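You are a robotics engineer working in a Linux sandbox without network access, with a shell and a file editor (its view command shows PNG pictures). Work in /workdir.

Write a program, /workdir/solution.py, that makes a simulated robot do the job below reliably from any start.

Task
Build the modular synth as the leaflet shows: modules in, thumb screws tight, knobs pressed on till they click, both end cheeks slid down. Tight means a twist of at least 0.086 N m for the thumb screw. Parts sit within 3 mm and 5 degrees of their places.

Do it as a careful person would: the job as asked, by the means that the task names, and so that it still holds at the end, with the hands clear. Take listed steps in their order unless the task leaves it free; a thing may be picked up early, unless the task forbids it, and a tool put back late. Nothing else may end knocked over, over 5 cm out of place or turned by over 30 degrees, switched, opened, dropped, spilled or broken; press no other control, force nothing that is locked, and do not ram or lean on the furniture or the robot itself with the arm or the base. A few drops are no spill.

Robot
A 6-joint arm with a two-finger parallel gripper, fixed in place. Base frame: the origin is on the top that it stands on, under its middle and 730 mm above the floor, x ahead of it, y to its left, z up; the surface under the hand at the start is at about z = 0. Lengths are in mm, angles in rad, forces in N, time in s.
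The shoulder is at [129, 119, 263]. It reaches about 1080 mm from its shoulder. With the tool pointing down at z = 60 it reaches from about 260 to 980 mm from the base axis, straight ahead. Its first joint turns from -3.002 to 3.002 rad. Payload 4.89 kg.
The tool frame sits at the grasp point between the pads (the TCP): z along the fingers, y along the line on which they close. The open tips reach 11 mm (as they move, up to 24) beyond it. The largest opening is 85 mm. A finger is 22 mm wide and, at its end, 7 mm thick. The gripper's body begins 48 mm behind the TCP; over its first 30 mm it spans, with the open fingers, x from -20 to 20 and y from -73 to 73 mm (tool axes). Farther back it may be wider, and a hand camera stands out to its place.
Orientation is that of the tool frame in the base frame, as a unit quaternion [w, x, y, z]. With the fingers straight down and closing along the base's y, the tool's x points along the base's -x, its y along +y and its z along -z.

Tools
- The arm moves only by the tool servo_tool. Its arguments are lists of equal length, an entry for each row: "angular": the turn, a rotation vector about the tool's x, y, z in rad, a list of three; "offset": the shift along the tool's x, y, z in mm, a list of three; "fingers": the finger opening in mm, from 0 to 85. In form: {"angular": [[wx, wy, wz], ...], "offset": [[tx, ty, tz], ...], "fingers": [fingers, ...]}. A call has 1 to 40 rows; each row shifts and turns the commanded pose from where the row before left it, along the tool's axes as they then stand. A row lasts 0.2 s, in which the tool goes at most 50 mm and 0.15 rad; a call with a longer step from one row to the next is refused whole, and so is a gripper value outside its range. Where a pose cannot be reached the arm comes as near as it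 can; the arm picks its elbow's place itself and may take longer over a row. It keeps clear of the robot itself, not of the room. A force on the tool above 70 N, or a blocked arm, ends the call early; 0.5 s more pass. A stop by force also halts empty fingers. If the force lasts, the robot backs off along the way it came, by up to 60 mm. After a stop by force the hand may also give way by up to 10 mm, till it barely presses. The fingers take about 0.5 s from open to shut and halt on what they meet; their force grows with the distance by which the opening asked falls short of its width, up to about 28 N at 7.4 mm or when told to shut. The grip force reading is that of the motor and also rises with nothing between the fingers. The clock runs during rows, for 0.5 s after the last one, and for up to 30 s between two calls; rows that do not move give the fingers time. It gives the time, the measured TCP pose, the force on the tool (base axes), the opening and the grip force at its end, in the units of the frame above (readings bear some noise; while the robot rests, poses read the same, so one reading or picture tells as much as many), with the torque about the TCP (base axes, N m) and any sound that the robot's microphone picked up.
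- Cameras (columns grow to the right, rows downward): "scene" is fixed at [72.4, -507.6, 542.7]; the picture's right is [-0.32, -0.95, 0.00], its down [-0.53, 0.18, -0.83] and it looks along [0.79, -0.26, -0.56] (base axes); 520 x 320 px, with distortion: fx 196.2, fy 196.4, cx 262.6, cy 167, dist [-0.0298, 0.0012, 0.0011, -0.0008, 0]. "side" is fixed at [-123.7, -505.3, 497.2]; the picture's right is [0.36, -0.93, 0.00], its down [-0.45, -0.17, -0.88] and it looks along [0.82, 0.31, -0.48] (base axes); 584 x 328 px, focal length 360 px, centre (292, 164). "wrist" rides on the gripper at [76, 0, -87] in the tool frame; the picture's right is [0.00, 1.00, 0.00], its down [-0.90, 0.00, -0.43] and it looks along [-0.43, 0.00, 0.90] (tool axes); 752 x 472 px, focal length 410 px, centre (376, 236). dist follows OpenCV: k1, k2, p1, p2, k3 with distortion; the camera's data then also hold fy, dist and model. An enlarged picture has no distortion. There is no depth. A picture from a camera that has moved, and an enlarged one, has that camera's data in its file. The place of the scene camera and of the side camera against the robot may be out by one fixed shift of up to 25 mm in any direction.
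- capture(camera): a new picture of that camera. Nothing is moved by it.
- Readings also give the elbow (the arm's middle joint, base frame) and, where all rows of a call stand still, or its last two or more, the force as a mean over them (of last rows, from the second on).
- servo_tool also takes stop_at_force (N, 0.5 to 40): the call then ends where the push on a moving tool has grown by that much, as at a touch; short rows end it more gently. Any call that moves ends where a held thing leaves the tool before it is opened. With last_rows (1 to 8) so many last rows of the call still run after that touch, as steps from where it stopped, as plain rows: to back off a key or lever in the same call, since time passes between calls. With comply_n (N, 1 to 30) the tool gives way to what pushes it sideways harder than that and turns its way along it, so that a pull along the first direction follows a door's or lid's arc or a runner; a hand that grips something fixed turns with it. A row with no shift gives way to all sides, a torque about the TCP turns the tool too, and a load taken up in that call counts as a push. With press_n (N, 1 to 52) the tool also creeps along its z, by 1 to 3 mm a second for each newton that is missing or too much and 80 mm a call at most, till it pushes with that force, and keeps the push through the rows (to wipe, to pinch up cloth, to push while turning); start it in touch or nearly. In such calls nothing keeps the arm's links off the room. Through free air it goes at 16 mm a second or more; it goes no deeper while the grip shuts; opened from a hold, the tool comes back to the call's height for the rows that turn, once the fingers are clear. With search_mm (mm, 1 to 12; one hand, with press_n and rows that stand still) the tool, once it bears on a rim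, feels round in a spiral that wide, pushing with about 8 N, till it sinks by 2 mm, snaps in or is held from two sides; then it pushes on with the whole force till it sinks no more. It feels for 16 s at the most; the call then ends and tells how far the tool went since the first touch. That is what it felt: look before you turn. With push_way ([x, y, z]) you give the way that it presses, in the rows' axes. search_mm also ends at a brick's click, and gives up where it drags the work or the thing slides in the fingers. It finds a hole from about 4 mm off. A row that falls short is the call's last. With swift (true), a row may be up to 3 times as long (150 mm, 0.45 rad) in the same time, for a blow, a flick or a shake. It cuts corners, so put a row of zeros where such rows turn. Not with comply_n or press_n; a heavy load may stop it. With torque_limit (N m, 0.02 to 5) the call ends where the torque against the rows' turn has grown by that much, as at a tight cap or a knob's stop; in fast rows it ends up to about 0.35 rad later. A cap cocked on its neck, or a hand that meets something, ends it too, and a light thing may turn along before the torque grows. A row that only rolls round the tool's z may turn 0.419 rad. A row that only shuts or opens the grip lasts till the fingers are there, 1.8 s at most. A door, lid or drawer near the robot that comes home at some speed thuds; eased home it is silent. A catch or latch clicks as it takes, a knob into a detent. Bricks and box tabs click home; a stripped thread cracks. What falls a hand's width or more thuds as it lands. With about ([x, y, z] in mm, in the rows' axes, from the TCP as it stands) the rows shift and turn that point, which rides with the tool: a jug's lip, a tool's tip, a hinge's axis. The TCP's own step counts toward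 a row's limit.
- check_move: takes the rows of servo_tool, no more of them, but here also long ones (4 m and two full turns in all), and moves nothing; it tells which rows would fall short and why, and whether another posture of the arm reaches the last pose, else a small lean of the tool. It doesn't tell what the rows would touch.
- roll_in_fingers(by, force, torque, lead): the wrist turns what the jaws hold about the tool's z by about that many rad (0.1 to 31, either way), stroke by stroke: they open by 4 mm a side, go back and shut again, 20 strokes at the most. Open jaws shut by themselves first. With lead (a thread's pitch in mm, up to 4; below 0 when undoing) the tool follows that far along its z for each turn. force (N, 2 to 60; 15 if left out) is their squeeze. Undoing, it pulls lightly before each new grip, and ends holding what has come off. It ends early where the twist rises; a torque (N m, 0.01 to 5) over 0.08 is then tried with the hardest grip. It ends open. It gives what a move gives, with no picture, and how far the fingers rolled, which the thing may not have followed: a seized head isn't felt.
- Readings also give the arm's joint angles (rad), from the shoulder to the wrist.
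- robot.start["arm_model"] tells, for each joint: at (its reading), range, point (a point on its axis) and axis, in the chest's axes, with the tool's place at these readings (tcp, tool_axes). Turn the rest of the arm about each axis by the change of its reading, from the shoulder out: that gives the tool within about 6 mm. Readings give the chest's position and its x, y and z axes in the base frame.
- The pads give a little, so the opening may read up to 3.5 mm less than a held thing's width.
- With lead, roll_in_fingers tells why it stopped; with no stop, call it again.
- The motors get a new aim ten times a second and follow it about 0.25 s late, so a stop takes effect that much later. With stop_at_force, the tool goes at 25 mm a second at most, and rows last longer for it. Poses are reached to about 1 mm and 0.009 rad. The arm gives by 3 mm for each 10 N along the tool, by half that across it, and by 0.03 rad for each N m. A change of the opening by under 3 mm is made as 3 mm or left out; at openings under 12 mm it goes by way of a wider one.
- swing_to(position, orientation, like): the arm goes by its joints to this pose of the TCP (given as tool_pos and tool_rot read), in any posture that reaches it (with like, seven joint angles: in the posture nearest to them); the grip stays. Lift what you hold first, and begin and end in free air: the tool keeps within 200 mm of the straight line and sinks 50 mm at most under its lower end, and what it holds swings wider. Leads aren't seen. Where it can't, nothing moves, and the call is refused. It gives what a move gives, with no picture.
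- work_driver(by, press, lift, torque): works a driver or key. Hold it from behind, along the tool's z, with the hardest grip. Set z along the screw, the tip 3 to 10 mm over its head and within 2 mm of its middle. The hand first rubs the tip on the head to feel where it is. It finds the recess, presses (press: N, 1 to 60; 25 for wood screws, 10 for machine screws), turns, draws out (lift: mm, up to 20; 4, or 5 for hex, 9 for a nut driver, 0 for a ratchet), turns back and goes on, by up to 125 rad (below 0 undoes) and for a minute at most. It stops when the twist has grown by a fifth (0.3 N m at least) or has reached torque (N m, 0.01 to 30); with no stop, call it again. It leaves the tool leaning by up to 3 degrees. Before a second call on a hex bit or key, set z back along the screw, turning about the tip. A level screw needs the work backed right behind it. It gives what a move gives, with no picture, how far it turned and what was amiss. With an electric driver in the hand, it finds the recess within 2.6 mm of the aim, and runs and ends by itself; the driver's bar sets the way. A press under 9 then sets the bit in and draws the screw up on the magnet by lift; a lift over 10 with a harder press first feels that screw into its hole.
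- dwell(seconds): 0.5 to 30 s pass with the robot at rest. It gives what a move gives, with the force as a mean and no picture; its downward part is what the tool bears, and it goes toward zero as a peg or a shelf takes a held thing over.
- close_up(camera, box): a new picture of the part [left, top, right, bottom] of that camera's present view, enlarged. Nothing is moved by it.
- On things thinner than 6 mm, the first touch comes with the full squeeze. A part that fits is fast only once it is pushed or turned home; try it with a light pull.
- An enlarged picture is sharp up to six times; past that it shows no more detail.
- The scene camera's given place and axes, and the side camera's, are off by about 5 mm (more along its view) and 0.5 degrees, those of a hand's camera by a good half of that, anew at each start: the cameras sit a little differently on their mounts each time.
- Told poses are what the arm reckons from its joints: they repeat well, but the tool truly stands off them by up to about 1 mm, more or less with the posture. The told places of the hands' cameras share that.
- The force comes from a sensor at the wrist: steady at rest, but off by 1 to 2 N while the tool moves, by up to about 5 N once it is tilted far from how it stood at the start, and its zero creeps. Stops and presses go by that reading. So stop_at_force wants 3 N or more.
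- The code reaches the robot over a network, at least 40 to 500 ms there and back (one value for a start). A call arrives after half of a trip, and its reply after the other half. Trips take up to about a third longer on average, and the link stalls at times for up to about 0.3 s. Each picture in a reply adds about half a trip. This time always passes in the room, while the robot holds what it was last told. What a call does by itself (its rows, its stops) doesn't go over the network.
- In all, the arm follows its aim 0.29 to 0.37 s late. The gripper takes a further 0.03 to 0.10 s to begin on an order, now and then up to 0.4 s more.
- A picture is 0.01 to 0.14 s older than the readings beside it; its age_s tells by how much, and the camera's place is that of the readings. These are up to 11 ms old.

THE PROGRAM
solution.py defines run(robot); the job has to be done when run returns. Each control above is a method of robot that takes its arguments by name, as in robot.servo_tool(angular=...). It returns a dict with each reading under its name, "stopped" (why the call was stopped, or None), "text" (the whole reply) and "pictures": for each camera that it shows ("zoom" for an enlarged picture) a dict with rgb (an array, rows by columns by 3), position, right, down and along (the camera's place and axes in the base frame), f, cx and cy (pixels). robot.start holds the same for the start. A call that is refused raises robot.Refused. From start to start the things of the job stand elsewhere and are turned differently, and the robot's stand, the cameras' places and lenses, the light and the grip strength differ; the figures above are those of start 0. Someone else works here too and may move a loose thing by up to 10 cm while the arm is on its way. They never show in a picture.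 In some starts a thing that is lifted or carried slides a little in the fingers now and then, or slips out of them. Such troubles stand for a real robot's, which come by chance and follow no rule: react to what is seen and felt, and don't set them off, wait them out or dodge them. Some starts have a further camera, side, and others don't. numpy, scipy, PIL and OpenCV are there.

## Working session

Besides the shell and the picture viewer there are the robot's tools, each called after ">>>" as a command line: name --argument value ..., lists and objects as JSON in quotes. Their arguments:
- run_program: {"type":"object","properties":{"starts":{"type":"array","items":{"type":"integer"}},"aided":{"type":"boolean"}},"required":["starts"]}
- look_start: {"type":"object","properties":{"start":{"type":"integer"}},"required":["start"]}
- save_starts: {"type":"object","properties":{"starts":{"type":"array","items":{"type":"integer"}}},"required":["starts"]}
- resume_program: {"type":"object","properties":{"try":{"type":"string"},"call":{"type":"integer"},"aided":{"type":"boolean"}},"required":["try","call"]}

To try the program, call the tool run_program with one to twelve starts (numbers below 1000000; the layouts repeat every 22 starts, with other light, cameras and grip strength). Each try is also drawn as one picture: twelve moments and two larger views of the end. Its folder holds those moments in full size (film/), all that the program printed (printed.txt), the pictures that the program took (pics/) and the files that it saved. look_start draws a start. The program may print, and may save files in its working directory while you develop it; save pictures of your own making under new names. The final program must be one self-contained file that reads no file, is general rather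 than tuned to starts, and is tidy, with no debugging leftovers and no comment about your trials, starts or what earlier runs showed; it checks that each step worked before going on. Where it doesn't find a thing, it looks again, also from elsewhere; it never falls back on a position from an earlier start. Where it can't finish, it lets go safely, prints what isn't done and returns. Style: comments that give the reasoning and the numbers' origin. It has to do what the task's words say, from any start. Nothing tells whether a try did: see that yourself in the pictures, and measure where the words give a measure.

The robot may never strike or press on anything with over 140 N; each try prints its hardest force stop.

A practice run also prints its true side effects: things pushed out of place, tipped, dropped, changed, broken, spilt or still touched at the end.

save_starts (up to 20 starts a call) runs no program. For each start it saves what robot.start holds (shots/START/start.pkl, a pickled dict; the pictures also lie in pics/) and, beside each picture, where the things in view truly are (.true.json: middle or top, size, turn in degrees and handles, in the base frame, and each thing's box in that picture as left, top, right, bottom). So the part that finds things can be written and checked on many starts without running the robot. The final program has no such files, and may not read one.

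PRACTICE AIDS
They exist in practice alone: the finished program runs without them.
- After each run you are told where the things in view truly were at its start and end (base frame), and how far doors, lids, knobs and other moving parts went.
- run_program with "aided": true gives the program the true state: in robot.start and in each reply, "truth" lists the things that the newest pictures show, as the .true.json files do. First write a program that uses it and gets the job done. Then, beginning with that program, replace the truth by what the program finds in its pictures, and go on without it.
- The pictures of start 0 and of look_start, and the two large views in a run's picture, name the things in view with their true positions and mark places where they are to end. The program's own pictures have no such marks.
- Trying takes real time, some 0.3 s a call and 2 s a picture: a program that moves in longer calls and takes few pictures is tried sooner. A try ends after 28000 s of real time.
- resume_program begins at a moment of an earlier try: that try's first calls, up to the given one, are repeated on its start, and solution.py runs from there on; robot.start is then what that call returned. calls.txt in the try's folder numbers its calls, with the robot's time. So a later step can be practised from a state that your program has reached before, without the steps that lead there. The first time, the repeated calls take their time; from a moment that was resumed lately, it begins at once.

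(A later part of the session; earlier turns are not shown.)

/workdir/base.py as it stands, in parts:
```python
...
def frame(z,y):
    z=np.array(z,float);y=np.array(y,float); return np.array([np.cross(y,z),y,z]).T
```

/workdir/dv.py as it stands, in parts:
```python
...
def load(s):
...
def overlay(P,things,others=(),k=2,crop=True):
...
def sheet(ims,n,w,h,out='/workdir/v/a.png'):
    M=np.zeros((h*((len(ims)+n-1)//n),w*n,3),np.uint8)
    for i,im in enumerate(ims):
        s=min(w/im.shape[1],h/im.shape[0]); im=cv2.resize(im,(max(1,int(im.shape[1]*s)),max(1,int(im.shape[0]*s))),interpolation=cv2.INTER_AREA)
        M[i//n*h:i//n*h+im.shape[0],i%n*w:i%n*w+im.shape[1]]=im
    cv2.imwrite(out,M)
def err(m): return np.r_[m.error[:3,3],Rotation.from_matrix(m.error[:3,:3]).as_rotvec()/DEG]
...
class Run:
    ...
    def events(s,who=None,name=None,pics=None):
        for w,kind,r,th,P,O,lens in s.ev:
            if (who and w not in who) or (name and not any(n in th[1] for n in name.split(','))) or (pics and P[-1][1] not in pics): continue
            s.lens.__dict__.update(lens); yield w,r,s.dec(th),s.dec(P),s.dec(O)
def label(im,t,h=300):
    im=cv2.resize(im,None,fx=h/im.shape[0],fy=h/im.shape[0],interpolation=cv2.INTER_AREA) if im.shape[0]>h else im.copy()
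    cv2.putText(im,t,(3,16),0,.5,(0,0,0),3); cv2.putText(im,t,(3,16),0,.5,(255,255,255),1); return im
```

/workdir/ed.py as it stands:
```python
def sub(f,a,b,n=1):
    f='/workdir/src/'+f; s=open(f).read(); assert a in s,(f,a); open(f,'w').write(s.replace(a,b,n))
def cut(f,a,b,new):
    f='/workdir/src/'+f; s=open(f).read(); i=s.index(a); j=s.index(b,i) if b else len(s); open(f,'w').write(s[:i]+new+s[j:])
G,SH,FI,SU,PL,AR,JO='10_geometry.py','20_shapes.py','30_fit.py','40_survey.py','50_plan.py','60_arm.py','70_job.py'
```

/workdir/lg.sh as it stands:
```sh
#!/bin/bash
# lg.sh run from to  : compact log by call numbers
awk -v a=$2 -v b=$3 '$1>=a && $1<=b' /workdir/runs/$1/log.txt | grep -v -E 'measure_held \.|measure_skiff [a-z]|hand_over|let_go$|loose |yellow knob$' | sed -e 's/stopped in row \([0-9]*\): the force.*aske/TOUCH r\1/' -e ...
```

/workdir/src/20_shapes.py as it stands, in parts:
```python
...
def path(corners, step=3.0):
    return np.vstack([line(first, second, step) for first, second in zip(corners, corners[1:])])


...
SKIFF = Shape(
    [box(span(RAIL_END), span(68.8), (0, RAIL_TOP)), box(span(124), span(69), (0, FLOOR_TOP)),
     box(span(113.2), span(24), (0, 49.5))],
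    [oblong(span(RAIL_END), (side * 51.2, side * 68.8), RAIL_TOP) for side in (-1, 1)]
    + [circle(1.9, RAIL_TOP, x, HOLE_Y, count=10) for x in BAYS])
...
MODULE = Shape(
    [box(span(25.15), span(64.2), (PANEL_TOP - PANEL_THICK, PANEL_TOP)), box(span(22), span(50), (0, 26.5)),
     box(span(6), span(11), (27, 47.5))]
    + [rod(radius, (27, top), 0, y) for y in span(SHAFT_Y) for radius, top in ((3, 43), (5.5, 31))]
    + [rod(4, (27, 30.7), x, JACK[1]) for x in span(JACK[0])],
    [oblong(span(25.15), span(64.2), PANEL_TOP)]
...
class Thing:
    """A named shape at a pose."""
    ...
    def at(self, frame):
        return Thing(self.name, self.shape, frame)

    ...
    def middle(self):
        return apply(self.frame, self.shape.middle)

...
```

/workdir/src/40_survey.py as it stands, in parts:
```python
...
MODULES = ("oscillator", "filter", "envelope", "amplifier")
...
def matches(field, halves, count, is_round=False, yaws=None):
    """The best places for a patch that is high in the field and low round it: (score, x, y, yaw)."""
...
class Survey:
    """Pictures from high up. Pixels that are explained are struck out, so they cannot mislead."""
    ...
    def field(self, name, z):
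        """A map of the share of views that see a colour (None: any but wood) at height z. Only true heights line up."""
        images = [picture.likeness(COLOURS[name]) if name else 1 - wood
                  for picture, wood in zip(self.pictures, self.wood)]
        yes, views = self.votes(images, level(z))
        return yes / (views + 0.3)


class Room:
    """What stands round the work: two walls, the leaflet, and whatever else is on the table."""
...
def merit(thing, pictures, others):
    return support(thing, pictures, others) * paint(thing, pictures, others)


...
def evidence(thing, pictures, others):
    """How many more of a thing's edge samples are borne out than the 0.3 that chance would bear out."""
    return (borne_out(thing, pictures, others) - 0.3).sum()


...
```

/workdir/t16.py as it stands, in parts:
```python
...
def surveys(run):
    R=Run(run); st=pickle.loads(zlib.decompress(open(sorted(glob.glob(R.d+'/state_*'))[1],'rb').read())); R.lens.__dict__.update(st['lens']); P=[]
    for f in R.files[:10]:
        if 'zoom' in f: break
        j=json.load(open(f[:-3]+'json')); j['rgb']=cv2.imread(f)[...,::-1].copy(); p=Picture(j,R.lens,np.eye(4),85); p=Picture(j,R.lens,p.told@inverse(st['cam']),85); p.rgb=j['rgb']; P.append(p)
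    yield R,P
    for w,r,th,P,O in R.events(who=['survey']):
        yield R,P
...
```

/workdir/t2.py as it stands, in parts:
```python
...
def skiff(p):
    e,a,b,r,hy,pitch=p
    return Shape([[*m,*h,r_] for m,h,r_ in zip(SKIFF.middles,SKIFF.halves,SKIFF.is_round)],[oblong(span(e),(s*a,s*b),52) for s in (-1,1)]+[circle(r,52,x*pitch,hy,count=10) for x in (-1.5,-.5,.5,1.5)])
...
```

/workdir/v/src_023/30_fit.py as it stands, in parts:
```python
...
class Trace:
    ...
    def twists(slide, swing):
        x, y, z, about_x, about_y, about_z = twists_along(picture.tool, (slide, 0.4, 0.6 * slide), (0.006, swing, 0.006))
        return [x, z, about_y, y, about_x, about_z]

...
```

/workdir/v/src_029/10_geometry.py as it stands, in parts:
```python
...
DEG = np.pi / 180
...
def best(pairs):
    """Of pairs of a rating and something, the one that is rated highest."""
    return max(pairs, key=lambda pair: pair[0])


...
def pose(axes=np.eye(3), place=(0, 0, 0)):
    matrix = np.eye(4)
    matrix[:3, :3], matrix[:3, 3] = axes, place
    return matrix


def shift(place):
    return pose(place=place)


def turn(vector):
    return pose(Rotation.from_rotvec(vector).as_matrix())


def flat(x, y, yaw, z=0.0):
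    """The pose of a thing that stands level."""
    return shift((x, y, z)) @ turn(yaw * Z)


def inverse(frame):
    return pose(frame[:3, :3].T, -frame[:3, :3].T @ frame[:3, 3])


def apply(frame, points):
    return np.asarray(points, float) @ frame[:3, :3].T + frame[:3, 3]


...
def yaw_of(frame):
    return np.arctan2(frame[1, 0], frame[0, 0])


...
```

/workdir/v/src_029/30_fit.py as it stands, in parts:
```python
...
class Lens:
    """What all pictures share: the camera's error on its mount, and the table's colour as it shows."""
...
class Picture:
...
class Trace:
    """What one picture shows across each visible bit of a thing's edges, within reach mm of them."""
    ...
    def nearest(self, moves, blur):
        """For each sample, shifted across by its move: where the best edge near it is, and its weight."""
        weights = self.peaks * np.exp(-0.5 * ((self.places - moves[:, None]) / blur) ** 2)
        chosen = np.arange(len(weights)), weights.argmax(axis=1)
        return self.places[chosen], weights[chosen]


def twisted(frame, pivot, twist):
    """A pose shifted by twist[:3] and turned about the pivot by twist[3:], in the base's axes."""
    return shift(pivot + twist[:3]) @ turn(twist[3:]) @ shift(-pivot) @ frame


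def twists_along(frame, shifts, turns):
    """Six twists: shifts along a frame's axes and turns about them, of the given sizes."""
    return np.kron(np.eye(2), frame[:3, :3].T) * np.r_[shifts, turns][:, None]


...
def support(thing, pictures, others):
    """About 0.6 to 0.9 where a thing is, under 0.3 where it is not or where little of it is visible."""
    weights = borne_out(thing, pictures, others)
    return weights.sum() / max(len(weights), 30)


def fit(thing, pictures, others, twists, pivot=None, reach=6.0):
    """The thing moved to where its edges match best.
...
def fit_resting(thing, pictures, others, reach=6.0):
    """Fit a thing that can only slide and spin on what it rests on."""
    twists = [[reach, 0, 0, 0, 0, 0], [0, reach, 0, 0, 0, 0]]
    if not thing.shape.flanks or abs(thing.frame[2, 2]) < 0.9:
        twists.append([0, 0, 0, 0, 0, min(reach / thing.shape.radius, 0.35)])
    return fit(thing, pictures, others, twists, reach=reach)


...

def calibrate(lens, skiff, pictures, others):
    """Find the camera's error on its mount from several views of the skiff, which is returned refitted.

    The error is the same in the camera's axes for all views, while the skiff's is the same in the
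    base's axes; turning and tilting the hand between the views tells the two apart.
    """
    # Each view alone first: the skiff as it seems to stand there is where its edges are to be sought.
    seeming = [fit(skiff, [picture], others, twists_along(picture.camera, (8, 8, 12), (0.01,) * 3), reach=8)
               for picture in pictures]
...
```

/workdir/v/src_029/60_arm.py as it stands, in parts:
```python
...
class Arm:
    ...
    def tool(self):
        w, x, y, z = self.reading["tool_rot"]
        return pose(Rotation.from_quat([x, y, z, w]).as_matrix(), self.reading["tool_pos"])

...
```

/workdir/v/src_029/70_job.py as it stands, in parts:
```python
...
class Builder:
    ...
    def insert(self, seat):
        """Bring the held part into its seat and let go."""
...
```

```bash
cd /workdir && cat dv.py rs.py t34.py; ls runs/029_start62/pics | head -5
```

```text
import glob,pickle,time,sys
exec(''.join(open(f).read() for f in sorted(glob.glob('/workdir/src/*.py'))))
np.set_printoptions(precision=2,suppress=True,linewidth=200)
def load(s):
    m,tr,log=pickle.load(open(f'/workdir/data/log{s}.pkl','rb')); mount=Lens(); seen=[]
    for l in log:
        if l['name'][0]!='g':
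            l['P']=Picture(l['pic'],mount,l['tool'],l['w']); l['P'].rgb=l['pic']['rgb']
    for l in log[:8]:
        for t in l['truth']:
            if true_thing(t) and not any(t['name']==o['name'] and t['centre']==o['centre'] for o in seen): seen.append(t)
    return mount,log,seen
def true_thing(t):
    n=t['name']; x,y,z=t['centre']; yaw=t['yaw']*DEG
    if 'skiff' in n: return Thing('skiff',SKIFF,flat(x,y,yaw))
    if 'module' in n: return Thing(n.split()[0],MODULE,flat(x,y,yaw,26. if z>45 else 0))
    if 'cheek' in n: return Thing('cheek',CHEEK,flat(x,y,yaw))
    if 'knob' in n: return Thing(n,KNOB,flat(x,y,0,0 if z<12 else z-8.5))
    if 'screw' in n: return Thing('screw',SCREW,flat(x,y,0,z-12) if z>12 else flat(x,y,yaw,8)@turn(np.pi/2*Y)@shift(-12*Z))
def overlay(P,things,others=(),k=2,crop=True):
    im=cv2.resize(P.rgb[...,::-1].copy(),None,fx=k,fy=k,interpolation=cv2.INTER_CUBIC); allp=[]
    for th in things:
        tr=Trace(th,P,others,1.)
        if not len(tr.points): continue
        pl,w=tr.nearest(np.zeros(len(tr.points)),2*tr.noise)
        for p,ww in zip(P.project(tr.points)-.5,w):
            q=(p+.5)*k-.5; allp.append(q); cv2.circle(im,(int(q[0]*16),int(q[1]*16)),20,(0,255,0) if ww>.4 else (255,0,255),-1,cv2.LINE_AA,4)
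    if crop and allp:
        a=np.maximum(np.min(allp,0)-25,0).astype(int); b=(np.max(allp,0)+25).astype(int); im=im[a[1]:b[1],a[0]:b[0]]
    return im
def sheet(ims,n,w,h,out='/workdir/v/a.png'):
    M=np.zeros((h*((len(ims)+n-1)//n),w*n,3),np.uint8)
    for i,im in enumerate(ims):
        s=min(w/im.shape[1],h/im.shape[0]); im=cv2.resize(im,(max(1,int(im.shape[1]*s)),max(1,int(im.shape[0]*s))),interpolation=cv2.INTER_AREA)
        M[i//n*h:i//n*h+im.shape[0],i%n*w:i%n*w+im.shape[1]]=im
    cv2.imwrite(out,M)
def err(m): return np.r_[m.error[:3,3],Rotation.from_matrix(m.error[:3,:3]).as_rotvec()/DEG]
import json,os
SHP=dict(SKIFF=SKIFF, MODULE=MODULE, CHEEK=CHEEK, SCREW=SCREW, KNOB=KNOB, STRIP=STRIP, LEAFLET=LEAFLET, **{f'sk{i}': skiff_with(i) for i in range(5)})
class Run:
    def __init__(s,d):
        s.d=d if '/' in d else 'runs/'+d; s.files=[f for f in sorted(glob.glob(s.d+'/pics/*.png'),key=lambda f:int(os.path.basename(f).split('_')[0])) if not os.path.basename(f).startswith('000_')]
        s.ev=pickle.load(open(s.d+'/events.pkl','rb')); s.lens=Lens()
        import re; n=int(re.findall(r'^ *\d+ p(\d+)',open(s.d+'/log.txt').read(),re.M)[-1]); s.files=s.files[max(len(s.files)-n,0):]
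    def dec(s,o):
        if isinstance(o,tuple) and o[0]=='T': return Thing(o[1],SHP.get(o[2]),o[3])
        if isinstance(o,tuple) and o[0]=='P':
            f=s.files[o[1]-1]; j=json.load(open(f[:-3]+'json')); j['rgb']=cv2.imread(f)[...,::-1].copy()
            P=Picture(j,s.lens,o[2],o[3],*s.dec(o[4])); P.rgb=j['rgb']; P.index=o[1]; return P
        if isinstance(o,list): return [s.dec(x) for x in o]
        return o
    def events(s,who=None,name=None,pics=None):
        for w,kind,r,th,P,O,lens in s.ev:
            if (who and w not in who) or (name and not any(n in th[1] for n in name.split(','))) or (pics and P[-1][1] not in pics): continue
            s.lens.__dict__.update(lens); yield w,r,s.dec(th),s.dec(P),s.dec(O)
def label(im,t,h=300):
    im=cv2.resize(im,None,fx=h/im.shape[0],fy=h/im.shape[0],interpolation=cv2.INTER_AREA) if im.shape[0]>h else im.copy()
    cv2.putText(im,t,(3,16),0,.5,(0,0,0),3); cv2.putText(im,t,(3,16),0,.5,(255,255,255),1); return im
"""restore a Builder offline from a state file"""
from dv import *
import zlib,types
def dec(o,b):
    if isinstance(o,tuple) and o[0]=='T': return Thing(o[1],SHP.get(o[2],SKIFF),o[3])
    if isinstance(o,tuple) and o[0]=='S': return b.seats[o[1]]
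    if isinstance(o,list): return [dec(x,b) for x in o]
    return o
def restore(path):
    s=pickle.loads(zlib.decompress(open(path,'rb').read())); b=Builder.__new__(Builder); b.seats=list_seats()
    k=Kinematics.__new__(Kinematics); k.__dict__.update(s['kin']); w=b.world=World(k)
    w.room=Room.__new__(Room); w.room.__dict__.update({k:dec(v,b) for k,v in s['room'].items()})
    for k,v in s['offsets']: w.offsets[dec(k,b)]=v
    for k,v in s['world'].items(): setattr(w,k,dec(v,b))
    b.lens=Lens(); b.lens.__dict__.update(s['lens']); return b
# whole survey offline on the first pictures of a run
from t16 import *
from rs import restore
for run in sys.argv[1:]:
    R,P=next(surveys(run)); W=restore(sorted(glob.glob(R.d+'/state_*'))[1]).world; t0=time.time()
    S=Survey(P); room=Room(S); S.strike(W.skiff); strip,parts=find_parts(S,[s.name for s in list_seats()],[room.leaflet,W.skiff]); room.note_clutter(S)
    print(run,room.leaflet.frame[:2,3],W.room.leaflet.frame[:2,3],len(parts),collections.Counter(p.name[:3] for p in parts).most_common(),f'{time.time()-t0:.0f}s')
    for w,r,th,P,O in itertools.islice(R.events(who=['either']),2): print(round(r,2),round(either_end(th,P,O)[0],2))
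    for w,r,th,P,O in itertools.islice(R.events(who=['held']),2): print(round(r,2),round(fit_held(th,P[0],apply(P[0].tool,15*Z))[0],2))
000_scene.json
000_scene.png
000_side.json
000_side.png
000_wrist.json
```

```bash
cd /workdir && cat t16.py; cat > t37.py <<'E'
from t16 import *
R=Run(sys.argv[1])
def pic(i):
    f=R.files[i]; j=json.load(open(f[:-3]+'json')); j['rgb']=cv2.imread(f)[...,::-1].copy()
    cam=pose(np.array([j['right'],j['down'],j['along']]).T,j['position'])
    return j,cam
w,r,th,P,O=next(R.events(who=['survey']))
cit=inverse(P[0].tool)@P[0].told
Q=[]
for i in range(10):
    j,cam=pic(i); p=Picture(j,R.lens,cam@inverse(cit),85); p.rgb=j['rgb']; Q.append(p)
S=Survey(Q); room=Room(S); print(room.far,room.side,room.leaflet.frame[:2,3],R.lens.table)
for sc,x,y,yaw in matches(S.field(None,40)**3,(112,69),4):
    sk=fit_resting(Thing('skiff',SKIFF,flat(x,y,yaw)),Q,[],reach=18); print(round(sc,2),x,y,yaw/DEG,sk.middle,support(sk,Q,[]), [round(support(fit_resting(sk,[q],[],8),[q],[]),2) for q in Q])
sheet([q.rgb[...,::-1] for q in Q],4,376,236)
E
./py t37.py 029_start62
```

```text
# leaflet fits in stored surveys
from dv import *
import zlib
def surveys(run):
    R=Run(run); st=pickle.loads(zlib.decompress(open(sorted(glob.glob(R.d+'/state_*'))[1],'rb').read())); R.lens.__dict__.update(st['lens']); P=[]
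    for f in R.files[:10]:
        if 'zoom' in f: break
        j=json.load(open(f[:-3]+'json')); j['rgb']=cv2.imread(f)[...,::-1].copy(); p=Picture(j,R.lens,np.eye(4),85); p=Picture(j,R.lens,p.told@inverse(st['cam']),85); p.rgb=j['rgb']; P.append(p)
    yield R,P
    for w,r,th,P,O in R.events(who=['survey']):
        yield R,P
def alt(survey,room):
    pics=[]
    for p,w in zip(survey.pictures,survey.wood):
        q=copy.copy(p); q.shades=cv2.GaussianBlur(np.dstack([w]*3)*0.3,(0,0),.7); pics.append(q)
    out=[]
    for dx in (-30,0,30):
        g=room.leaflet.at(shift((dx,-8,0))@room.leaflet.frame); f=fit(g,pics,[],[[40,0,0,0,0,0],[0,20,0,0,0,0]],reach=30); out.append((support(f,pics,[]),f))
    return max(out,key=lambda p:p[0])
if __name__=='__main__':
  for run in sys.argv[1:]:
    o=[]
    for R,P in itertools.islice(surveys(run),4):
        S=Survey(P); room=Room(S); s,f=alt(S,room); o.append(f"{room.side:.0f} {room.leaflet.frame[:2,3].round()}->{f.frame[:2,3].round()} {s:.2f}")
    print(run,' | '.join(o),flush=True)
1040.0 -646.0 [ 612.04 -449.02] [ 0.14 -0.25  4.57]
0.8 608.0 -236.0 0.0 [ 608.42 -235.58   26.  ] 0.382651440914263 [np.float64(0.81), np.float64(0.77), np.float64(0.74), np.float64(0.0), np.float64(0.96), np.float64(0.0), np.float64(0.79), np.float64(0.8), np.float64(0.73), np.float64(0.77)]
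0.38 686.0 -232.0 4.0 [ 691.68 -235.91   26.  ] 0.2870078719072206 [np.float64(0.74), np.float64(0.44), np.float64(0.48), np.float64(0.09), np.float64(0.63), np.float64(0.36), np.float64(0.52), np.float64(0.61), np.float64(0.68), np.float64(0.55)]
0.36 530.0 -240.0 4.0 [ 528.36 -258.25   26.  ] 0.3195412389733937 [np.float64(0.45), np.float64(0.37), np.float64(0.49), np.float64(0.0), np.float64(0.54), np.float64(0.0), np.float64(0.52), np.float64(0.46), np.float64(0.5), np.float64(0.46)]
0.27 98.0 -122.0 84.0 [  90.2  -126.47   26.  ] 0.40776898969970615 [np.float64(0.71), np.float64(0.0), np.float64(0.0), np.float64(0.0), np.float64(0.0), np.float64(0.0), np.float64(0.0), np.float64(0.0), np.float64(0.67), np.float64(0.36)]
```

```bash
cd /workdir && ./lg.sh 029_start66 50 170 200 | grep -v '~servo' ; grep 'loose' runs/029_start66/log.txt | sed -n '1,4p' | cut -c1-600
```

```text
 51 p22 130 either_end 0.51 <filter [ 972.8 -208.5 23.8] yaw 107.8> stage 0
 51 p22 130 -> True <filter [ 972.8 -208.5 23.8] yaw 107.8> TRUE [975.0, -212.0, 24.0] yaw 107.0 tilt 0
 51 p22 130 take <filter [ 972.8 -208.5 23.8] yaw 107.8> grasp(tilt 6 w12 o28 askew False)
 53 p23 134 merit 0.49 in take
 56 p23 144 insert filter module
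 57 p23 147 !!! Lost the filter left the fingers
 57 p23 147 withdraw
 58 p23 149 survey
 78 p33 182 support 0.47 in survey
 78 p33 182 lens [-2.7 -0.1 -0. ] skiff <skiff [ 650.7 -166.1 25.8] yaw 157.5> far 1092.0 leaflet [ 678.2 -452.7]
 78 p33 182 fetch filter module
 78 p33 182 inspect <filter [ 842.7 -275.1 23.8] yaw -173.2>
 80 p34 217 either_end 0.76 <filter [ 843.9 -276.4 23.8] yaw -173.9> stage 2
 80 p34 217 -> True <filter [ 843.9 -276.4 23.8] yaw -173.9> TRUE [908.0, -226.0, 24.0] yaw 158.0 tilt 1
 80 p34 217 bring_nearer <filter [ 843.9 -276.4 23.8] yaw -173.9>
 80 p34 217 take <filter [ 843.9 -276.4 23.8] yaw -173.9> grasp(tilt 0 w50.30000000000007 o56.30000000000007 askew False)
 82 p35 228 merit 0.78 in take
 85 p35 238 put_down .
 89 p35 253 inspect <filter [ 298.3 -545.4 20.9] yaw -105.9 z[-0.2, -0.69, -0.7]>
 91 p36 256 either_end 0.09 <filter [ 297. -543.2 20.9] yaw -101.0 z[-0.14, -0.7, -0.7]> stage 2
 91 p36 256 -> False <clutter [ 298.3 -545.4 20.9] yaw -105.9 z[-0.2, -0.69, -0.7]> 
 91 p36 256 !!! Lost no filter was found that the hand can get at
 91 p36 256 withdraw
 92 p36 259 survey
 110 p45 288 support 0.44 in survey
 110 p45 288 lens [-2.7 -0.1 -0. ] skiff <skiff [ 650.7 -166.1 25.8] yaw 157.5> far 1094.0 leaflet [ 677.4 -453.5]
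 110 p45 288 fetch filter module
 110 p45 288 inspect <filter [ 916.8 -224.5 24.7] yaw 159.3 z[0.93, -0.35, 0.12]>
 112 p46 324 either_end 0.26 <filter [ 909.6 -225.7 24.7] yaw -17.4 z[0.95, -0.3, 0.12]> stage 1
 112 p46 324 -> False <clutter [ 916.8 -224.5 24.7] yaw 159.3 z[0.93, -0.35, 0.12]> 
 112 p46 324 !!! Lost no filter was found that the hand can get at
 112 p46 324 withdraw
 113 p46 326 survey
 133 p56 360 support 0.47 in survey
 133 p56 360 lens [-2.7 -0.1 -0. ] skiff <skiff [ 650.7 -166.1 25.8] yaw 157.5> far 1092.0 leaflet [ 675.3 -453.9]
 133 p56 360 fetch filter module
 133 p56 360 inspect <filter [ 908.1 -224.8 23.7] yaw -20.7>
 135 p57 395 either_end 0.80 <filter [ 912. -224.8 23.7] yaw -20.7> stage 2
 135 p57 395 -> True <filter [ 912. -224.8 23.7] yaw -20.7> TRUE [911.0, -229.0, 24.0] yaw 158.0 tilt 0
 135 p57 395 bring_nearer <filter [ 912. -224.8 23.7] yaw -20.7>
 135 p57 395 take <filter [ 912. -224.8 23.7] yaw -20.7> grasp(tilt 0 w50.30000000000007 o66.30000000000007 askew False)
 137 p58 404 merit 0.83 in take
 140 p58 414 put_down .
 144 p58 426 inspect <filter [ 945.6 -141. 20.9] yaw -8.5 z[0.71, -0.11, -0.7]>
 146 p59 430 either_end 0.16 <filter [ 947.7 -140.9 20.9] yaw -9.9 z[0.7, -0.12, -0.7]> stage 2
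 146 p59 430 -> False <clutter [ 945.6 -141. 20.9] yaw -8.5 z[0.71, -0.11, -0.7]> 
 146 p59 430 !!! Lost no filter was found that the hand can get at
 146 p59 430 withdraw
 147 p59 433 survey
 167 p69 466 support 0.49 in survey
 167 p69 466 lens [-2.7 -0.1 -0. ] skiff <skiff [ 650.7 -166.1 25.8] yaw 157.5> far 1092.0 leaflet [ 675.8 -454. ]
 167 p69 466 fetch filter module
 167 p69 466 inspect <filter [ 952.2 -140.2 20.9] yaw -6.7 z[-0.71, 0.08, -0.7]>
 169 p70 501 either_end 0.56 <filter [ 957.4 -134.8 20.9] yaw 173.4 z[-0.71, 0.08, -0.7]> stage 2
 169 p70 501 -> True <filter [ 957.4 -134.8 20.9] yaw 173.4 z[-0.71, 0.08, -0.7]> TRUE [968.0, -147.0, 24.0] yaw 172.0 tilt 0
 169 p70 501 bring_nearer <filter [ 957.4 -134.8 20.9] yaw 173.4 z[-0.71, 0.08, -0.7]>
 169 p70 501 !!! Lost no filter was found that the hand can get at
 169 p70 501 withdraw
 170 p70 534 survey
  31 p15      53    loose oscillator[448, -239] envelope[343, -205] amplifier[842, -271]s2 cheek[439, -385]s2 filter[973, -207] blue knob[292, -412] cheek[855, -407]s2 white knob[979, -373] red knob[51, -258]s1 red knob[52, -318]s1 yellow knob[811, -16] yellow knob[419, -45]s1 screw[332, -332]s1 white knob[411, -487] red knob[486, -339] blue knob[928, -466] red knob[941, -286]s1 screw[863, -24]s1 screw[480, -420] yellow knob[688, -311]s2 white knob[228, -283]s1 white knob[119, -291]s1
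  78 p33     182    loose envelope[344, -205] filter[843, -275]s2 amplifier[909, -218]s2 cheek[857, -407]s2 white knob[978, -370]s1 cheek[856, -406] blue knob[293, -411] yellow knob[423, -43]s1 yellow knob[810, -14] red knob[943, -286] blue knob[929, -465] screw[338, -327] red knob[486, -336]s1 red knob[52, -316]s1 screw[867, -20] screw[694, -313]s1 red knob[51, -262]s1 white knob[411, -488]s1 white knob[230, -283]s1
 110 p45     288    loose screw[867, -20] yellow knob[814, -17] envelope[343, -206] white knob[978, -373] filter[917, -225]s1 amplifier[297, -572]s1 yellow knob[422, -43]s1 blue knob[292, -413] red knob[53, -315]s1 screw[337, -328] cheek[439, -385] cheek[439, -385] red knob[940, -283]s1 blue knob[927, -465] red knob[486, -338] screw[688, -307] white knob[409, -488]s1 screw[486, -421]s1 white knob[123, -292] white knob[284, -282]s1
 133 p56     360    loose envelope[343, -205] amplifier[296, -558]s2 filter[908, -225]s2 cheek[439, -382]s2 blue knob[293, -411] cheek[856, -403]s2 yellow knob[419, -46] white knob[411, -487] red knob[484, -335] blue knob[928, -465] white knob[978, -369] red knob[53, -318]s1 red knob[942, -286]s1 screw[866, -20] screw[337, -327] yellow knob[815, -18]s1 screw[689, -317] red knob[51, -259]s1 white knob[229, -283]s1 screw[486, -417]s1 white knob[120, -287]s1
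```

View /workdir/runs/029_start66/film.png

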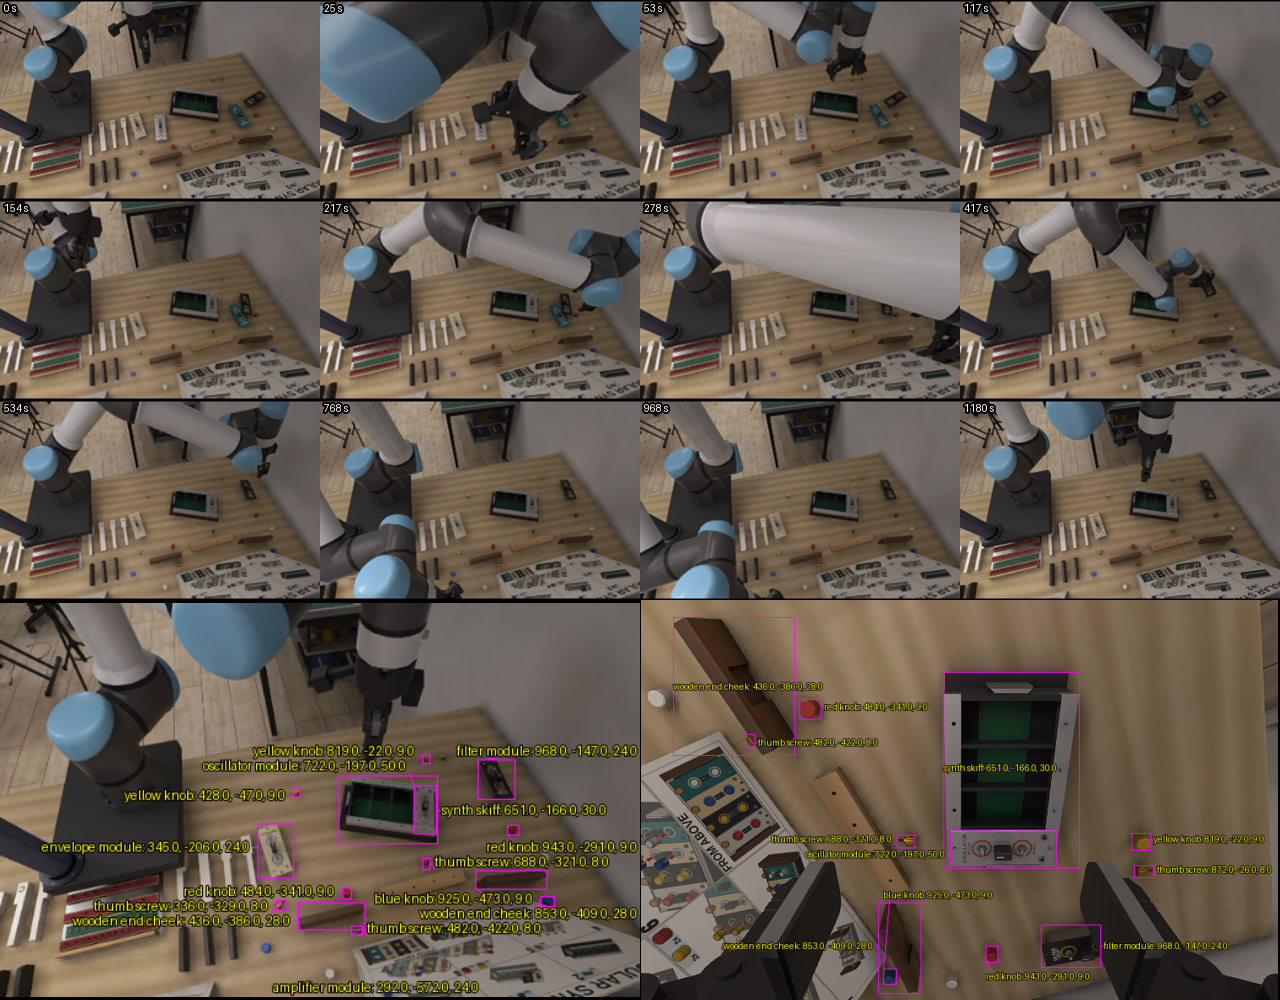

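```bash
cd /workdir && cat > t38.py <<'E'
import re,sys,glob,numpy as np
for d in sys.argv[1:]:
    t=open(d+'/log.txt').read(); E=[]
    for m in re.finditer(r'-> True <([a-z ]+) \[ *([-\d.]+) +([-\d.]+) +([-\d.]+) *\].*TRUE \[([-\d.]+), ([-\d.]+)',t):
        e=np.array([float(m[2])-float(m[5]),float(m[3])-float(m[6])]); 
        if np.linalg.norm(e)<15: E.append(e)
    E=np.array(E); lens=re.search(r'lens (\[.*?\])',t)[1]; sup=re.search(r'support (\S+) in locate',t)[1]
    first=re.search(r'loose (.*)',t)[1]
    big=re.findall(r'(osc|fil|env|amp|che)\w+\[.*?\](s\d)?',first)
    print(d[-11:],len(E),'mean',E.mean(0).round(1),'max',np.abs(E).max(0).round(1),lens,sup,' '.join(a+b for a,b in big))
E
./py t38.py runs/029_start* runs/027_start* runs/024_start*; ./lg.sh 029_start66 0 50 200 | grep -v '~servo'
```

```text
029_start57 19 mean [0.8 0.4] max [1.4 1.1] [-0.8  0.7  5.3] 0.93 che osc env amp che fil
029_start58 23 mean [0.3 0.2] max [1.1 1. ] [-1.2 -1.2  7.5] 0.91 osc env che che amp fil
029_start59 19 mean [0.1 0.2] max [0.8 0.9] [ 0.7  2.7 -0.8] 0.93 osc env che fil che amp
029_start60 3 mean [ 0.1 -0. ] max [0.2 0.1] [-1.9  0.3  3.9] 0.91 osc che env amp che fil
029_start61 24 mean [0.8 0.8] max [2.4 1.7] [ 1.  -3.  -2.5] 0.92 env osc che amp fil che
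029_start62 3 mean [-1.7 -6.9] max [3.3 7.5] [0. 0. 0.] 0.30 envs2 amps2 osc fil ches2 che
029_start63 27 mean [-1.5 -0.6] max [2.6 1.7] [-1.9 -2.1  5. ] 0.92 osc env che fil amp che
029_start64 17 mean [0.5 0.5] max [1.3 1.2] [ 1.2 -0.8  7.5] 0.93 che osc env che amp fil
029_start65 20 mean [ 0.8 -0.4] max [1.5 1.1] [ 1.6 -3.2  2. ] 0.94 osc env che che fil amp
029_start66 5 mean [1.6 4.4] max [5.4 7.7] [-2.7 -0.1 -0. ] 0.92 osc env amps2 ches2 fil ches2
029_start67 19 mean [ 0.5 -1.8] max [1.7 2.5] [-1.2  2.2 -4.5] 0.91 osc che env amp che fil
029_start68 18 mean [0.7 0.7] max [1.2 1.8] [-0.1 -3.9  6.4] 0.92 osc env che che amp fil
027_start45 19 mean [-0.5  0.3] max [1.  0.9] [-0.6  0.6  0.6] 0.93 che che osc amp env fil
027_start46 17 mean [ 0.5 -0.3] max [1.2 1.2] [ 4.3  0.  -1.1] 0.93 osc env che che amp fil
027_start47 11 mean [-0.2  0.4] max [0.9 0.9] [3.3 1.1 4.5] 0.91 osc env che che fil amp
027_start48 20 mean [ 0.2 -0.2] max [0.9 0.8] [-3.3 -0.1 -2.8] 0.92 osc che env che amp fil
027_start49 21 mean [0.8 0.1] max [1.7 0.7] [ 2.5 -0.1  6. ] 0.92 osc che env amp che fil
027_start50 15 mean [ 0.3 -0.6] max [0.7 1.3] [ 2.4 -3.8  3.9] 0.93 osc env amp che fil che
027_start51 19 mean [-0.2  0.9] max [1.  2.2] [ 0.4 -3.2 -3.8] 0.91 osc che che env amp fil
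027_start52 20 mean [-0.8 -0.2] max [1.4 1. ] [-3.2  1.6  1.7] 0.92 osc amp env che che fil
027_start53 25 mean [0.2 0.3] max [0.7 1.1] [0.7 2.3 1. ] 0.91 osc env che che amp fil
027_start54 20 mean [-0.4 -0.2] max [1.  0.6] [ 1.2 -1.2 -1.9] 0.93 che env osc che amp fil
027_start55 19 mean [-0.4 -0.1] max [1.  0.5] [ 1.4 -3.7  3.2] 0.93 che che osc env amp fil
027_start56 16 mean [-0.1  0.6] max [0.7 1.1] [1.6 1.1 2.5] 0.91 che osc env fil che amp
024_start27 21 mean [-0.2 -0.7] max [1.3 1.9] [ 1.5 -2.2 -1.4] 0.94 che osc env che amp fil
024_start28 22 mean [0.5 0.1] max [1.4 0.7] [3.  0.2 0.2] 0.92 osc env amp fil che che
024_start35 19 mean [-0.5  0.9] max [1.5 1.5] [-2.1 -2.2  3.2] 0.93 env osc che amp che fil
024_start36 18 mean [-0.  -0.4] max [0.8 0.8] [ 0.7  0.5 -0.6] 0.91 osc che env fil amp che
024_start37 23 mean [-0.   0.7] max [3.  4.1] [-0.9  2.8  0.9] 0.93 osc env che fil che amp
024_start38 52 mean [0.2 0.6] max [1.  1.3] [-0.2  0.2  2.7] 0.92 osc che env che amp fil
024_start39 21 mean [-0.4 -0.3] max [1.  0.9] [-1.1 -1.3  2.2] 0.93 osc che env amp fil che
024_start40 27 mean [ 0.6 -0.7] max [1.1 1.1] [-1.  -0.4  2.4] 0.92 che env osc che amp fil
024_start41 19 mean [0.1 0.5] max [0.9 0.9] [1.4 1.5 8.3] 0.93 osc che env che fil amp
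024_start42 20 mean [-0.   0.4] max [1.4 1.2] [-1.7 -1.3  2.9] 0.93 osc env che che amp fil
024_start43 22 mean [ 0.2 -0.3] max [0.8 0.7] [-3.7  2.2  6.8] 0.92 osc env fil che amp che
024_start44 19 mean [-0.4  0.4] max [0.9 1.2] [ 0.3 -2.  -1.5] 0.94 osc env che che fil amp
 0 p0 0 build oscillator module
 0 p0 0 survey
 21 p10 32 locate_skiff .
 31 p15 53 support 0.92 in locate_skiff
 31 p15 53 lens [-2.7 -0.1 -0. ] skiff <skiff [ 649.6 -165.2 25.8] yaw 157.9> far 1092.0 leaflet [ 675.6 -451.1]
 31 p15 53 fetch oscillator module
 31 p15 53 inspect <oscillator [ 448.3 -239.3 23.7] yaw 172.0>
 33 p16 88 either_end 0.66 <oscillator [ 448.3 -240.7 23.7] yaw 172.0> stage 0
 33 p16 88 -> True <oscillator [ 448.3 -240.7 23.7] yaw 172.0> TRUE [449.0, -241.0, 24.0] yaw 171.0 tilt 0
 33 p16 88 take <oscillator [ 448.3 -240.7 23.7] yaw 172.0> grasp(tilt 0 w12 o28 askew False)
 35 p17 93 merit 0.72 in take
 38 p17 102 insert oscillator module
 40 p18 105 fit_held 0.66 moved 6.6 4.2deg
 40 p18 105 held [-2.5 -1.6 60.9] [0.073, -0.001, -0.997] <oscillator [ 720.4 -193.2 117.1] yaw 158.0 z[0.03, 0.08, 1.0]> TRUE [722.0, -194.0, 117.0] yaw 158.0 tilt 0
 40 p18 105 refit oscillator module .
 40 p18 105 support 0.86 in refit
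 40 p18 105 skiff <skiff [ 649.7 -165.9 25.8] yaw 157.7> seat <oscillator [ 721.1 -194.9 49.2] yaw 157.7>
 40 p18 105 lower oscillator module (0, 0)
 42 p19 108 fit_held 0.89 moved 3.1 4.8deg
 42 p19 108 held [ 0.3 -1.1 62.1] [-0.011, -0.002, -1.0] <oscillator [ 722.9 -194. 86.9] yaw 158.3 z[-0.02, -0.07, 1.0]> TRUE [724.0, -196.0, 88.0] yaw 157.0 tilt 4
 42 p19 108 refit oscillator module .
 42 p19 108 support 0.80 in refit
 42 p19 108 skiff <skiff [ 650.7 -166.1 25.8] yaw 157.5> seat <oscillator [ 722. -195.4 49.2] yaw 157.5>
 45 p20 117 fit_held 0.83 moved 0.3 0.5deg
 45 p20 117 held [ 0.4 -1. 62.3] [-0.016, -0.003, -1.0] <oscillator [ 721.2 -195.5 48.8] yaw 158.2> TRUE [722.0, -197.0, 50.0] yaw 157.0 tilt 0
 45 p20 117 -> True height -0.4
 47 p20 123 finish oscillator module 0
 47 p20 123 measure_seated oscillator module
 49 p21 127 merit 0.42 in measure_seated
 49 p21 127 -> -0.41 TRUE [722.0, -197.0, 50.0] yaw 157.0 tilt 0
 49 p21 127 build filter module
 49 p21 127 fetch filter module
 49 p21 127 inspect <filter [ 973. -207. 23.8] yaw 107.8>
```

```bash
cd /workdir && cat > t39.py <<'E'
from t16 import *
R,P=next(surveys(sys.argv[1]))
print('lens',err(R.lens))
w,r,sk,Q,O=next(R.events(who=['locate_skiff']))
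for q in Q+P:
    f=fit(sk,[q],[],twists_along(q.camera,(6,6,8),(.01,)*3),reach=6); print(q.tool[:3,3].round(),round(yaw_of(q.tool)/DEG), round(support(sk,[q],[]),2),round(support(f,[q],[]),2),(f.middle-sk.middle), (fit_resting(sk,[q],[],8).middle-sk.middle), round((yaw_of(fit_resting(sk,[q],[],8).frame)-yaw_of(sk.frame))/DEG,2))
L=Lens(); 
for q in Q: q.lens=L
for i in range(3):
    sk=calibrate(L,sk,Q,[]); print(err(L),sk.middle,support(sk,Q,[]))
E
./py t39.py 029_start66; ./py t39.py 029_start65 | head -16
```

```text
lens [-2.67 -0.14 -0.05  0.21  0.57 -0.75]
[ 636. -172.  233.] 24 0.93 0.95 [-0.3   0.08 -0.17] [-0.21  0.1   0.  ] -0.09
[637. -72. 230.] 98 0.86 0.9 [0.46 0.44 0.68] [ 0.42 -0.14  0.  ] 0.07
[ 722. -230.  335.] 138 0.94 0.95 [-0.15  0.05  0.09] [-0.17  0.    0.  ] 0.06
[ 658. -163.  196.] -159 0.92 0.94 [-0.17  0.04 -0.05] [-0.18  0.06  0.  ] -0.03
[ 648. -150.  233.] -84 0.94 0.95 [-0.01 -0.09  0.19] [-0.02  0.02  0.  ] 0.01
[ 307. -129.  379.] -180 0.35 0.91 [-4.62  6.41  0.15] [-4.19  6.27  0.  ] -0.04
[ 487. -130.  379.] 180 0.25 0.93 [-1.45  3.03 -0.67] [-1.74  3.08  0.  ] 0.03
[ 667. -130.  379.] 180 0.93 0.94 [-0.23  0.22 -0.03] [-0.22  0.22  0.  ] 0.07
[ 874. -100.  331.] 180 0.0 0.0 [0. 0. 0.] [0. 0. 0.] 0.0
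[ 850. -274.  313.] 106 0.22 0.96 [-0.79 -2.86  0.94] [-1.19 -2.99  0.  ] 0.05
[ 834. -400.  331.] 180 0.1 0.44 [-4.49 -4.19  1.91] [-5.05  2.19  0.  ] -2.47
[ 657. -400.  380.] -180 0.63 0.93 [-5.15  0.09  1.38] [-4.88  0.71  0.  ] -0.12
[ 477. -399.  379.] -180 0.72 0.91 [-6.79  2.8   0.54] [-6.42  2.98  0.  ] -0.26
[ 297. -400.  379.] -180 0.16 0.92 [-7.39  6.16 -0.84] [-8.17  5.73  0.  ] -0.3
[ 384. -196.  386.] 77 0.22 0.94 [-2.85  5.04  1.59] [-2.06  4.82  0.  ] 0.09
[-2.66 -0.18 -0.05  0.2   0.58 -0.81] [ 649.63 -165.21   25.8 ] 0.9197035521473661
[-2.65 -0.21 -0.05  0.2   0.59 -0.86] [ 649.62 -165.21   25.8 ] 0.9204837164923212
[-2.65 -0.23 -0.05  0.2   0.59 -0.89] [ 649.62 -165.22   25.8 ] 0.9208452059117889
lens [ 1.59 -3.23  2.03 -0.21  0.39 -0.05]
[ 670. -291.  232.] 15 0.94 0.95 [-0.   -0.03  0.21] [-0.04 -0.01  0.  ] -0.01
[ 686. -193.  229.] 90 0.93 0.93 [-0.11 -0.12 -0.12] [-0.09  0.    0.  ] -0.01
[ 694. -286.  196.] -167 0.93 0.94 [0.05 0.01 0.03] [0.07 0.02 0.  ] 0.03
[ 687. -272.  233.] -93 0.94 0.94 [ 0.07  0.   -0.13] [ 0.08 -0.02  0.  ] -0.01
[ 307. -131.  380.] 180 0.54 0.86 [-0.76  2.04  1.71] [-1.85  1.53  0.  ] -0.18
[ 487. -130.  380.] 180 0.47 0.87 [-1.37  2.62  2.12] [-0.24  1.98  0.  ] 0.07
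[ 667. -130.  379.] 180 0.62 0.9 [-0.01  1.81  1.12] [0.2  1.37 0.  ] -0.01
[ 874. -100.  331.] 180 0.0 0.0 [0. 0. 0.] [0. 0. 0.] 0.0
[ 850. -275.  312.] 105 0.9 0.95 [ 1.09  0.04 -0.35] [1.15 0.18 0.  ] -0.02
[ 835. -401.  330.] 180 0.83 0.92 [ 0.44 -1.23  1.19] [ 0.55 -0.91  0.  ] 0.24
[ 658. -401.  379.] 180 0.9 0.92 [-0.6  -0.3   1.51] [-0.31  0.1   0.  ] 0.01
[ 478. -400.  379.] 180 0.88 0.9 [-1.76 -0.04  1.54] [-0.81  0.36  0.  ] 0.05
[ 297. -400.  379.] 180 0.89 0.92 [-2.24  0.12  1.25] [-1.28  0.6   0.  ] 0.19
[ 385. -197.  385.] 77 0.86 0.9 [-1.93  1.82  3.87] [0.24 0.22 0.  ] -0.06
[ 1.64 -3.31  2.   -0.23  0.37 -0.04] [ 684.05 -283.2    26.47] 0.9360340870969054
```

```bash
cd /workdir && cat > /tmp/e.py <<'E'
from ed import *
cut(FI,'def calibrate(',None,'''def calibrate(lens, skiff, pictures):
    """Find the camera's error on its mount from several views of the skiff, which is returned refitted.

    The error is the same in the camera's axes for all views, while the skiff's is the same in the
    base's axes. Turning and tilting the hand between the views tells the two apart, and the camera's
    roll shows in views that have the skiff far to one side.
    """
    views = []
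    for picture in pictures:
        # Each view alone first: the skiff as it seems to stand there is where its edges are to be sought.
        seeming = fit(skiff, [picture], [], twists_along(picture.camera, (12, 12, 12), (0.01,) * 3), reach=12)
        if support(seeming, [picture], []) > 0.7:
            trace, into = Trace(seeming, picture, [], 1.5), inverse(picture.camera)
            places, weights = trace.nearest(np.zeros(len(trace.points)), 2 * trace.noise)
            views.append((picture.told, apply(inverse(seeming.frame), trace.points),
                          apply(into, trace.points + places[:, None] * trace.across),
                          trace.across @ into[:3, :3].T * np.sqrt(weights[:, None] / 10) / trace.noise))
    # The expected sizes of the twists: the task gives the camera's, the table is within a millimetre of
    # z = 0, and the arm adds a small error of its own to each view.
    sizes = np.array([[4, 4, 4, 0.005, 0.005, 0.005], [20, 20, 0.5, 0.001, 0.001, 0.1],
                      *[[0.4, 0.4, 0.4, 0.001, 0.001, 0.001]] * len(views)])

    def poses(unknowns):
        error, *twists = unknowns.reshape(-1, 6) * sizes
        frame = twisted(skiff.frame, skiff.middle, twists[0])
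        return shift(error[:3]) @ turn(error[3:]), frame, [twisted(frame, skiff.middle, twist) for twist in twists[1:]]

    def misses(unknowns):
        error, _, frames = poses(unknowns)
        rows = [((apply(inverse(told @ error) @ frame, model) - seen) * across).sum(axis=1)
                for frame, (told, model, seen, across) in zip(frames, views)]
        return np.concatenate([*rows, unknowns])

    lens.error, frame, _ = poses(optimize.least_squares(misses, np.zeros(sizes.size)).x)
    return skiff.at(frame)
''')
E
cp -r src /tmp/src_before_calib; ./py /tmp/e.py
cat > t40.py <<'E'
from t16 import *
import re
def errs(R,t,lens):
    # refit close views of parts against truth
    out=[]
    truth={int(m[1]):(float(m[2]),float(m[3])) for m in re.finditer(r'^ *\d+ p(\d+) .*-> True <.*TRUE \[([-\d.]+), ([-\d.]+)',t,re.M)}
    for w,r,th,P,O in EV:
        if P[-1].index in truth and th.stage==0:
            for p in P: p.lens=lens
            f=fit_resting(th,P[-1:],O,6); e=f.middle[:2]-truth[P[-1].index]
            if np.linalg.norm(e)<10: out.append(e)
    return np.array(out)
for run in sys.argv[1:]:
  try:
    R,P=next(surveys(run)); t=open(R.d+'/log.txt').read()
    w,r,sk,Q,O=next(R.events(who=['locate_skiff'])); old=Lens(); old.error=R.lens.error.copy()
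    EV=list(itertools.islice(R.events(who=['either']),12))
    L=Lens(); t0=time.time()
    for q in Q+P: q.lens=L
    s=calibrate(L,sk,Q); e1=err(L); s=calibrate(L,s,Q+P); dt=time.time()-t0
    sn,cn=support(s,P,[]),support(s,Q,[])
    for q in Q+P: q.lens=old
    a,b=errs(R,t,old),errs(R,t,L)
    print(run[-7:],err(old),'->',err(L),f'sup {support(sk,P,[]):.2f}->{sn:.2f} close {cn:.2f} rms {np.sqrt((a**2).mean()):.2f}->{np.sqrt((b**2).mean()):.2f} max {abs(a).max():.1f}->{abs(b).max():.1f} n{len(a)} z{s.frame[2,3]:.2f} {dt:.1f}s',flush=True)
  except Exception as e: print(run,repr(e))
E
(./py t40.py 029_start{66,57,58,59,60,61,63} 024_start37 > /tmp/a.txt &  ./py t40.py 029_start{64,65,67,68} 027_start{45,49,51,52} > /tmp/b.txt; wait); cat /tmp/a.txt /tmp/b.txt
```

```text
start66 [-2.67 -0.14 -0.05  0.21  0.57 -0.75] -> [-1.44 -1.75 -0.29 -0.11  0.2   0.04] sup 0.50->0.89 close 0.83 rms 2.11->2.19 max 3.5->4.0 n2 z-0.28 1.0s
start57 [-0.84  0.69  5.26 -0.42 -0.14 -0.14] -> [-0.8   0.5   5.05 -0.45 -0.15 -0.14] sup 0.89->0.89 close 0.92 rms 0.70->0.64 max 1.2->1.1 n9 z0.40 0.9s
start58 [-1.17 -1.25  7.55  0.    0.34 -0.5 ] -> [-0.58 -1.22  7.32  0.    0.19 -0.17] sup 0.80->0.90 close 0.89 rms 0.41->0.52 max 0.7->0.9 n10 z0.51 1.0s
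start59 [ 0.75  2.66 -0.82  0.23 -0.    0.07] -> [ 0.83  2.45 -0.76  0.19  0.02 -0.06] sup 0.88->0.92 close 0.93 rms 0.39->0.43 max 0.9->1.0 n10 z-0.02 0.9s
start60 [-1.91  0.31  3.92  0.1  -0.23  0.23] -> [-2.55  0.78  3.52  0.16 -0.08 -0.04] sup 0.80->0.89 close 0.89 rms 0.13->0.22 max 0.2->0.3 n3 z0.26 1.1s
start61 [ 1.01 -3.05 -2.53  0.17 -0.2   0.79] -> [-0.02 -2.8  -2.72  0.22  0.08  0.09] sup 0.53->0.89 close 0.89 rms 0.89->0.73 max 1.7->1.3 n10 z0.72 1.1s
start63 [-1.92 -2.05  4.97  0.03 -0.11  0.52] -> [-2.27 -1.32  4.65  0.13  0.03  0.12] sup 0.70->0.87 close 0.90 rms 1.30->1.22 max 2.6->2.4 n11 z0.08 0.9s
start37 [-0.87  2.82  0.89 -0.01 -0.41 -0.09] -> [-1.48  2.65  0.65 -0.06 -0.34  0.1 ] sup 0.85->0.91 close 0.92 rms 0.64->0.56 max 1.4->1.2 n9 z0.40 0.8s
start64 [ 1.24 -0.82  7.47  0.14  0.29 -0.17] -> [ 1.67 -1.53  7.4   0.01  0.18 -0.08] sup 0.82->0.90 close 0.91 rms 0.62->0.61 max 1.3->1.1 n9 z0.53 1.0s
start65 [ 1.59 -3.23  2.03 -0.21  0.39 -0.05] -> [ 2.33 -3.28  1.73 -0.25  0.23  0.  ] sup 0.78->0.85 close 0.93 rms 0.74->0.78 max 1.5->1.6 n11 z0.67 0.9s
start67 [-1.17  2.2  -4.51  0.    0.09 -0.11] -> [-1.42  1.39 -4.55 -0.15  0.07  0.18] sup 0.70->0.88 close 0.88 rms 1.34->1.34 max 2.1->2.2 n11 z0.64 0.9s
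start68 [-0.05 -3.9   6.43 -0.02 -0.15 -0.06] -> [-0.12 -3.74  6.26 -0.01 -0.17  0.04] sup 0.82->0.83 close 0.91 rms 0.68->0.68 max 1.2->1.2 n10 z0.41 0.9s
start45 [-0.59  0.56  0.62  0.27  0.06 -0.19] -> [-0.69 -0.01  0.59  0.17  0.03 -0.04] sup 0.80->0.90 close 0.91 rms 0.55->0.59 max 1.0->1.1 n11 z0.07 0.9s
start49 [ 2.54 -0.15  6.    0.01 -0.04  0.12] -> [ 2.2  -0.23  5.88 -0.02  0.02  0.08] sup 0.88->0.90 close 0.91 rms 0.70->0.68 max 1.7->1.7 n11 z1.04 0.8s
start51 [ 0.4  -3.2  -3.81 -0.07 -0.08 -0.09] -> [ 0.34 -3.74 -4.06 -0.21 -0.07 -0.07] sup 0.85->0.87 close 0.91 rms 0.79->0.79 max 1.7->1.8 n10 z0.22 0.9s
start52 [-3.2   1.63  1.67 -0.   -0.01 -0.28] -> [-2.63  1.72  1.52 -0.   -0.19  0.05] sup 0.63->0.87 close 0.90 rms 0.64->0.59 max 1.2->1.3 n11 z0.19 1.0s
```

```bash
cd /workdir && cat > /tmp/t.py <<'E'
import sys; sys.path.insert(0,'/workdir')
from dv import *
R=Run('029_start66'); ims=[]
for w,r,th,P,O in R.events(who=['either'],pics=[34,57,70,46]):
    ims.append(label(overlay(P[0],[th],O,k=1),f'{r:.2f} s{th.stage} sup {support(th,P,O):.2f}',400))
    for name in MODULES:
        ups=[Thing(name,MODULE,flat(*th.middle[:2],yaw_of(th.frame)+a)) for a in (0,np.pi)]
        u=best((merit(f,P,O),f) for f in (fit_resting(u,P,O,12) for u in ups)); print(P[0].index,name,round(u[0],2),round(support(u[1],P,O),2),round(evidence(u[1],P,O)),round(evidence(th,P,O)))
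sheet(ims,4,400,400)
E
./py /tmp/t.py
```

```text
34 oscillator 0.07 0.73 116 24
34 filter 0.02 0.73 116 24
34 envelope 0.0 0.73 116 24
34 amplifier 0.56 0.73 116 24
46 oscillator 0.06 0.71 110 5
46 filter 0.58 0.71 110 5
46 envelope 0.0 0.64 91 5
46 amplifier 0.03 0.71 110 5
57 oscillator 0.07 0.73 118 27
57 filter 0.59 0.73 118 27
57 envelope 0.0 0.73 118 27
57 amplifier 0.03 0.73 118 27
70 oscillator 0.04 0.59 77 25
70 filter 0.35 0.59 77 25
70 envelope 0.0 0.59 77 25
70 amplifier 0.02 0.59 77 25
```

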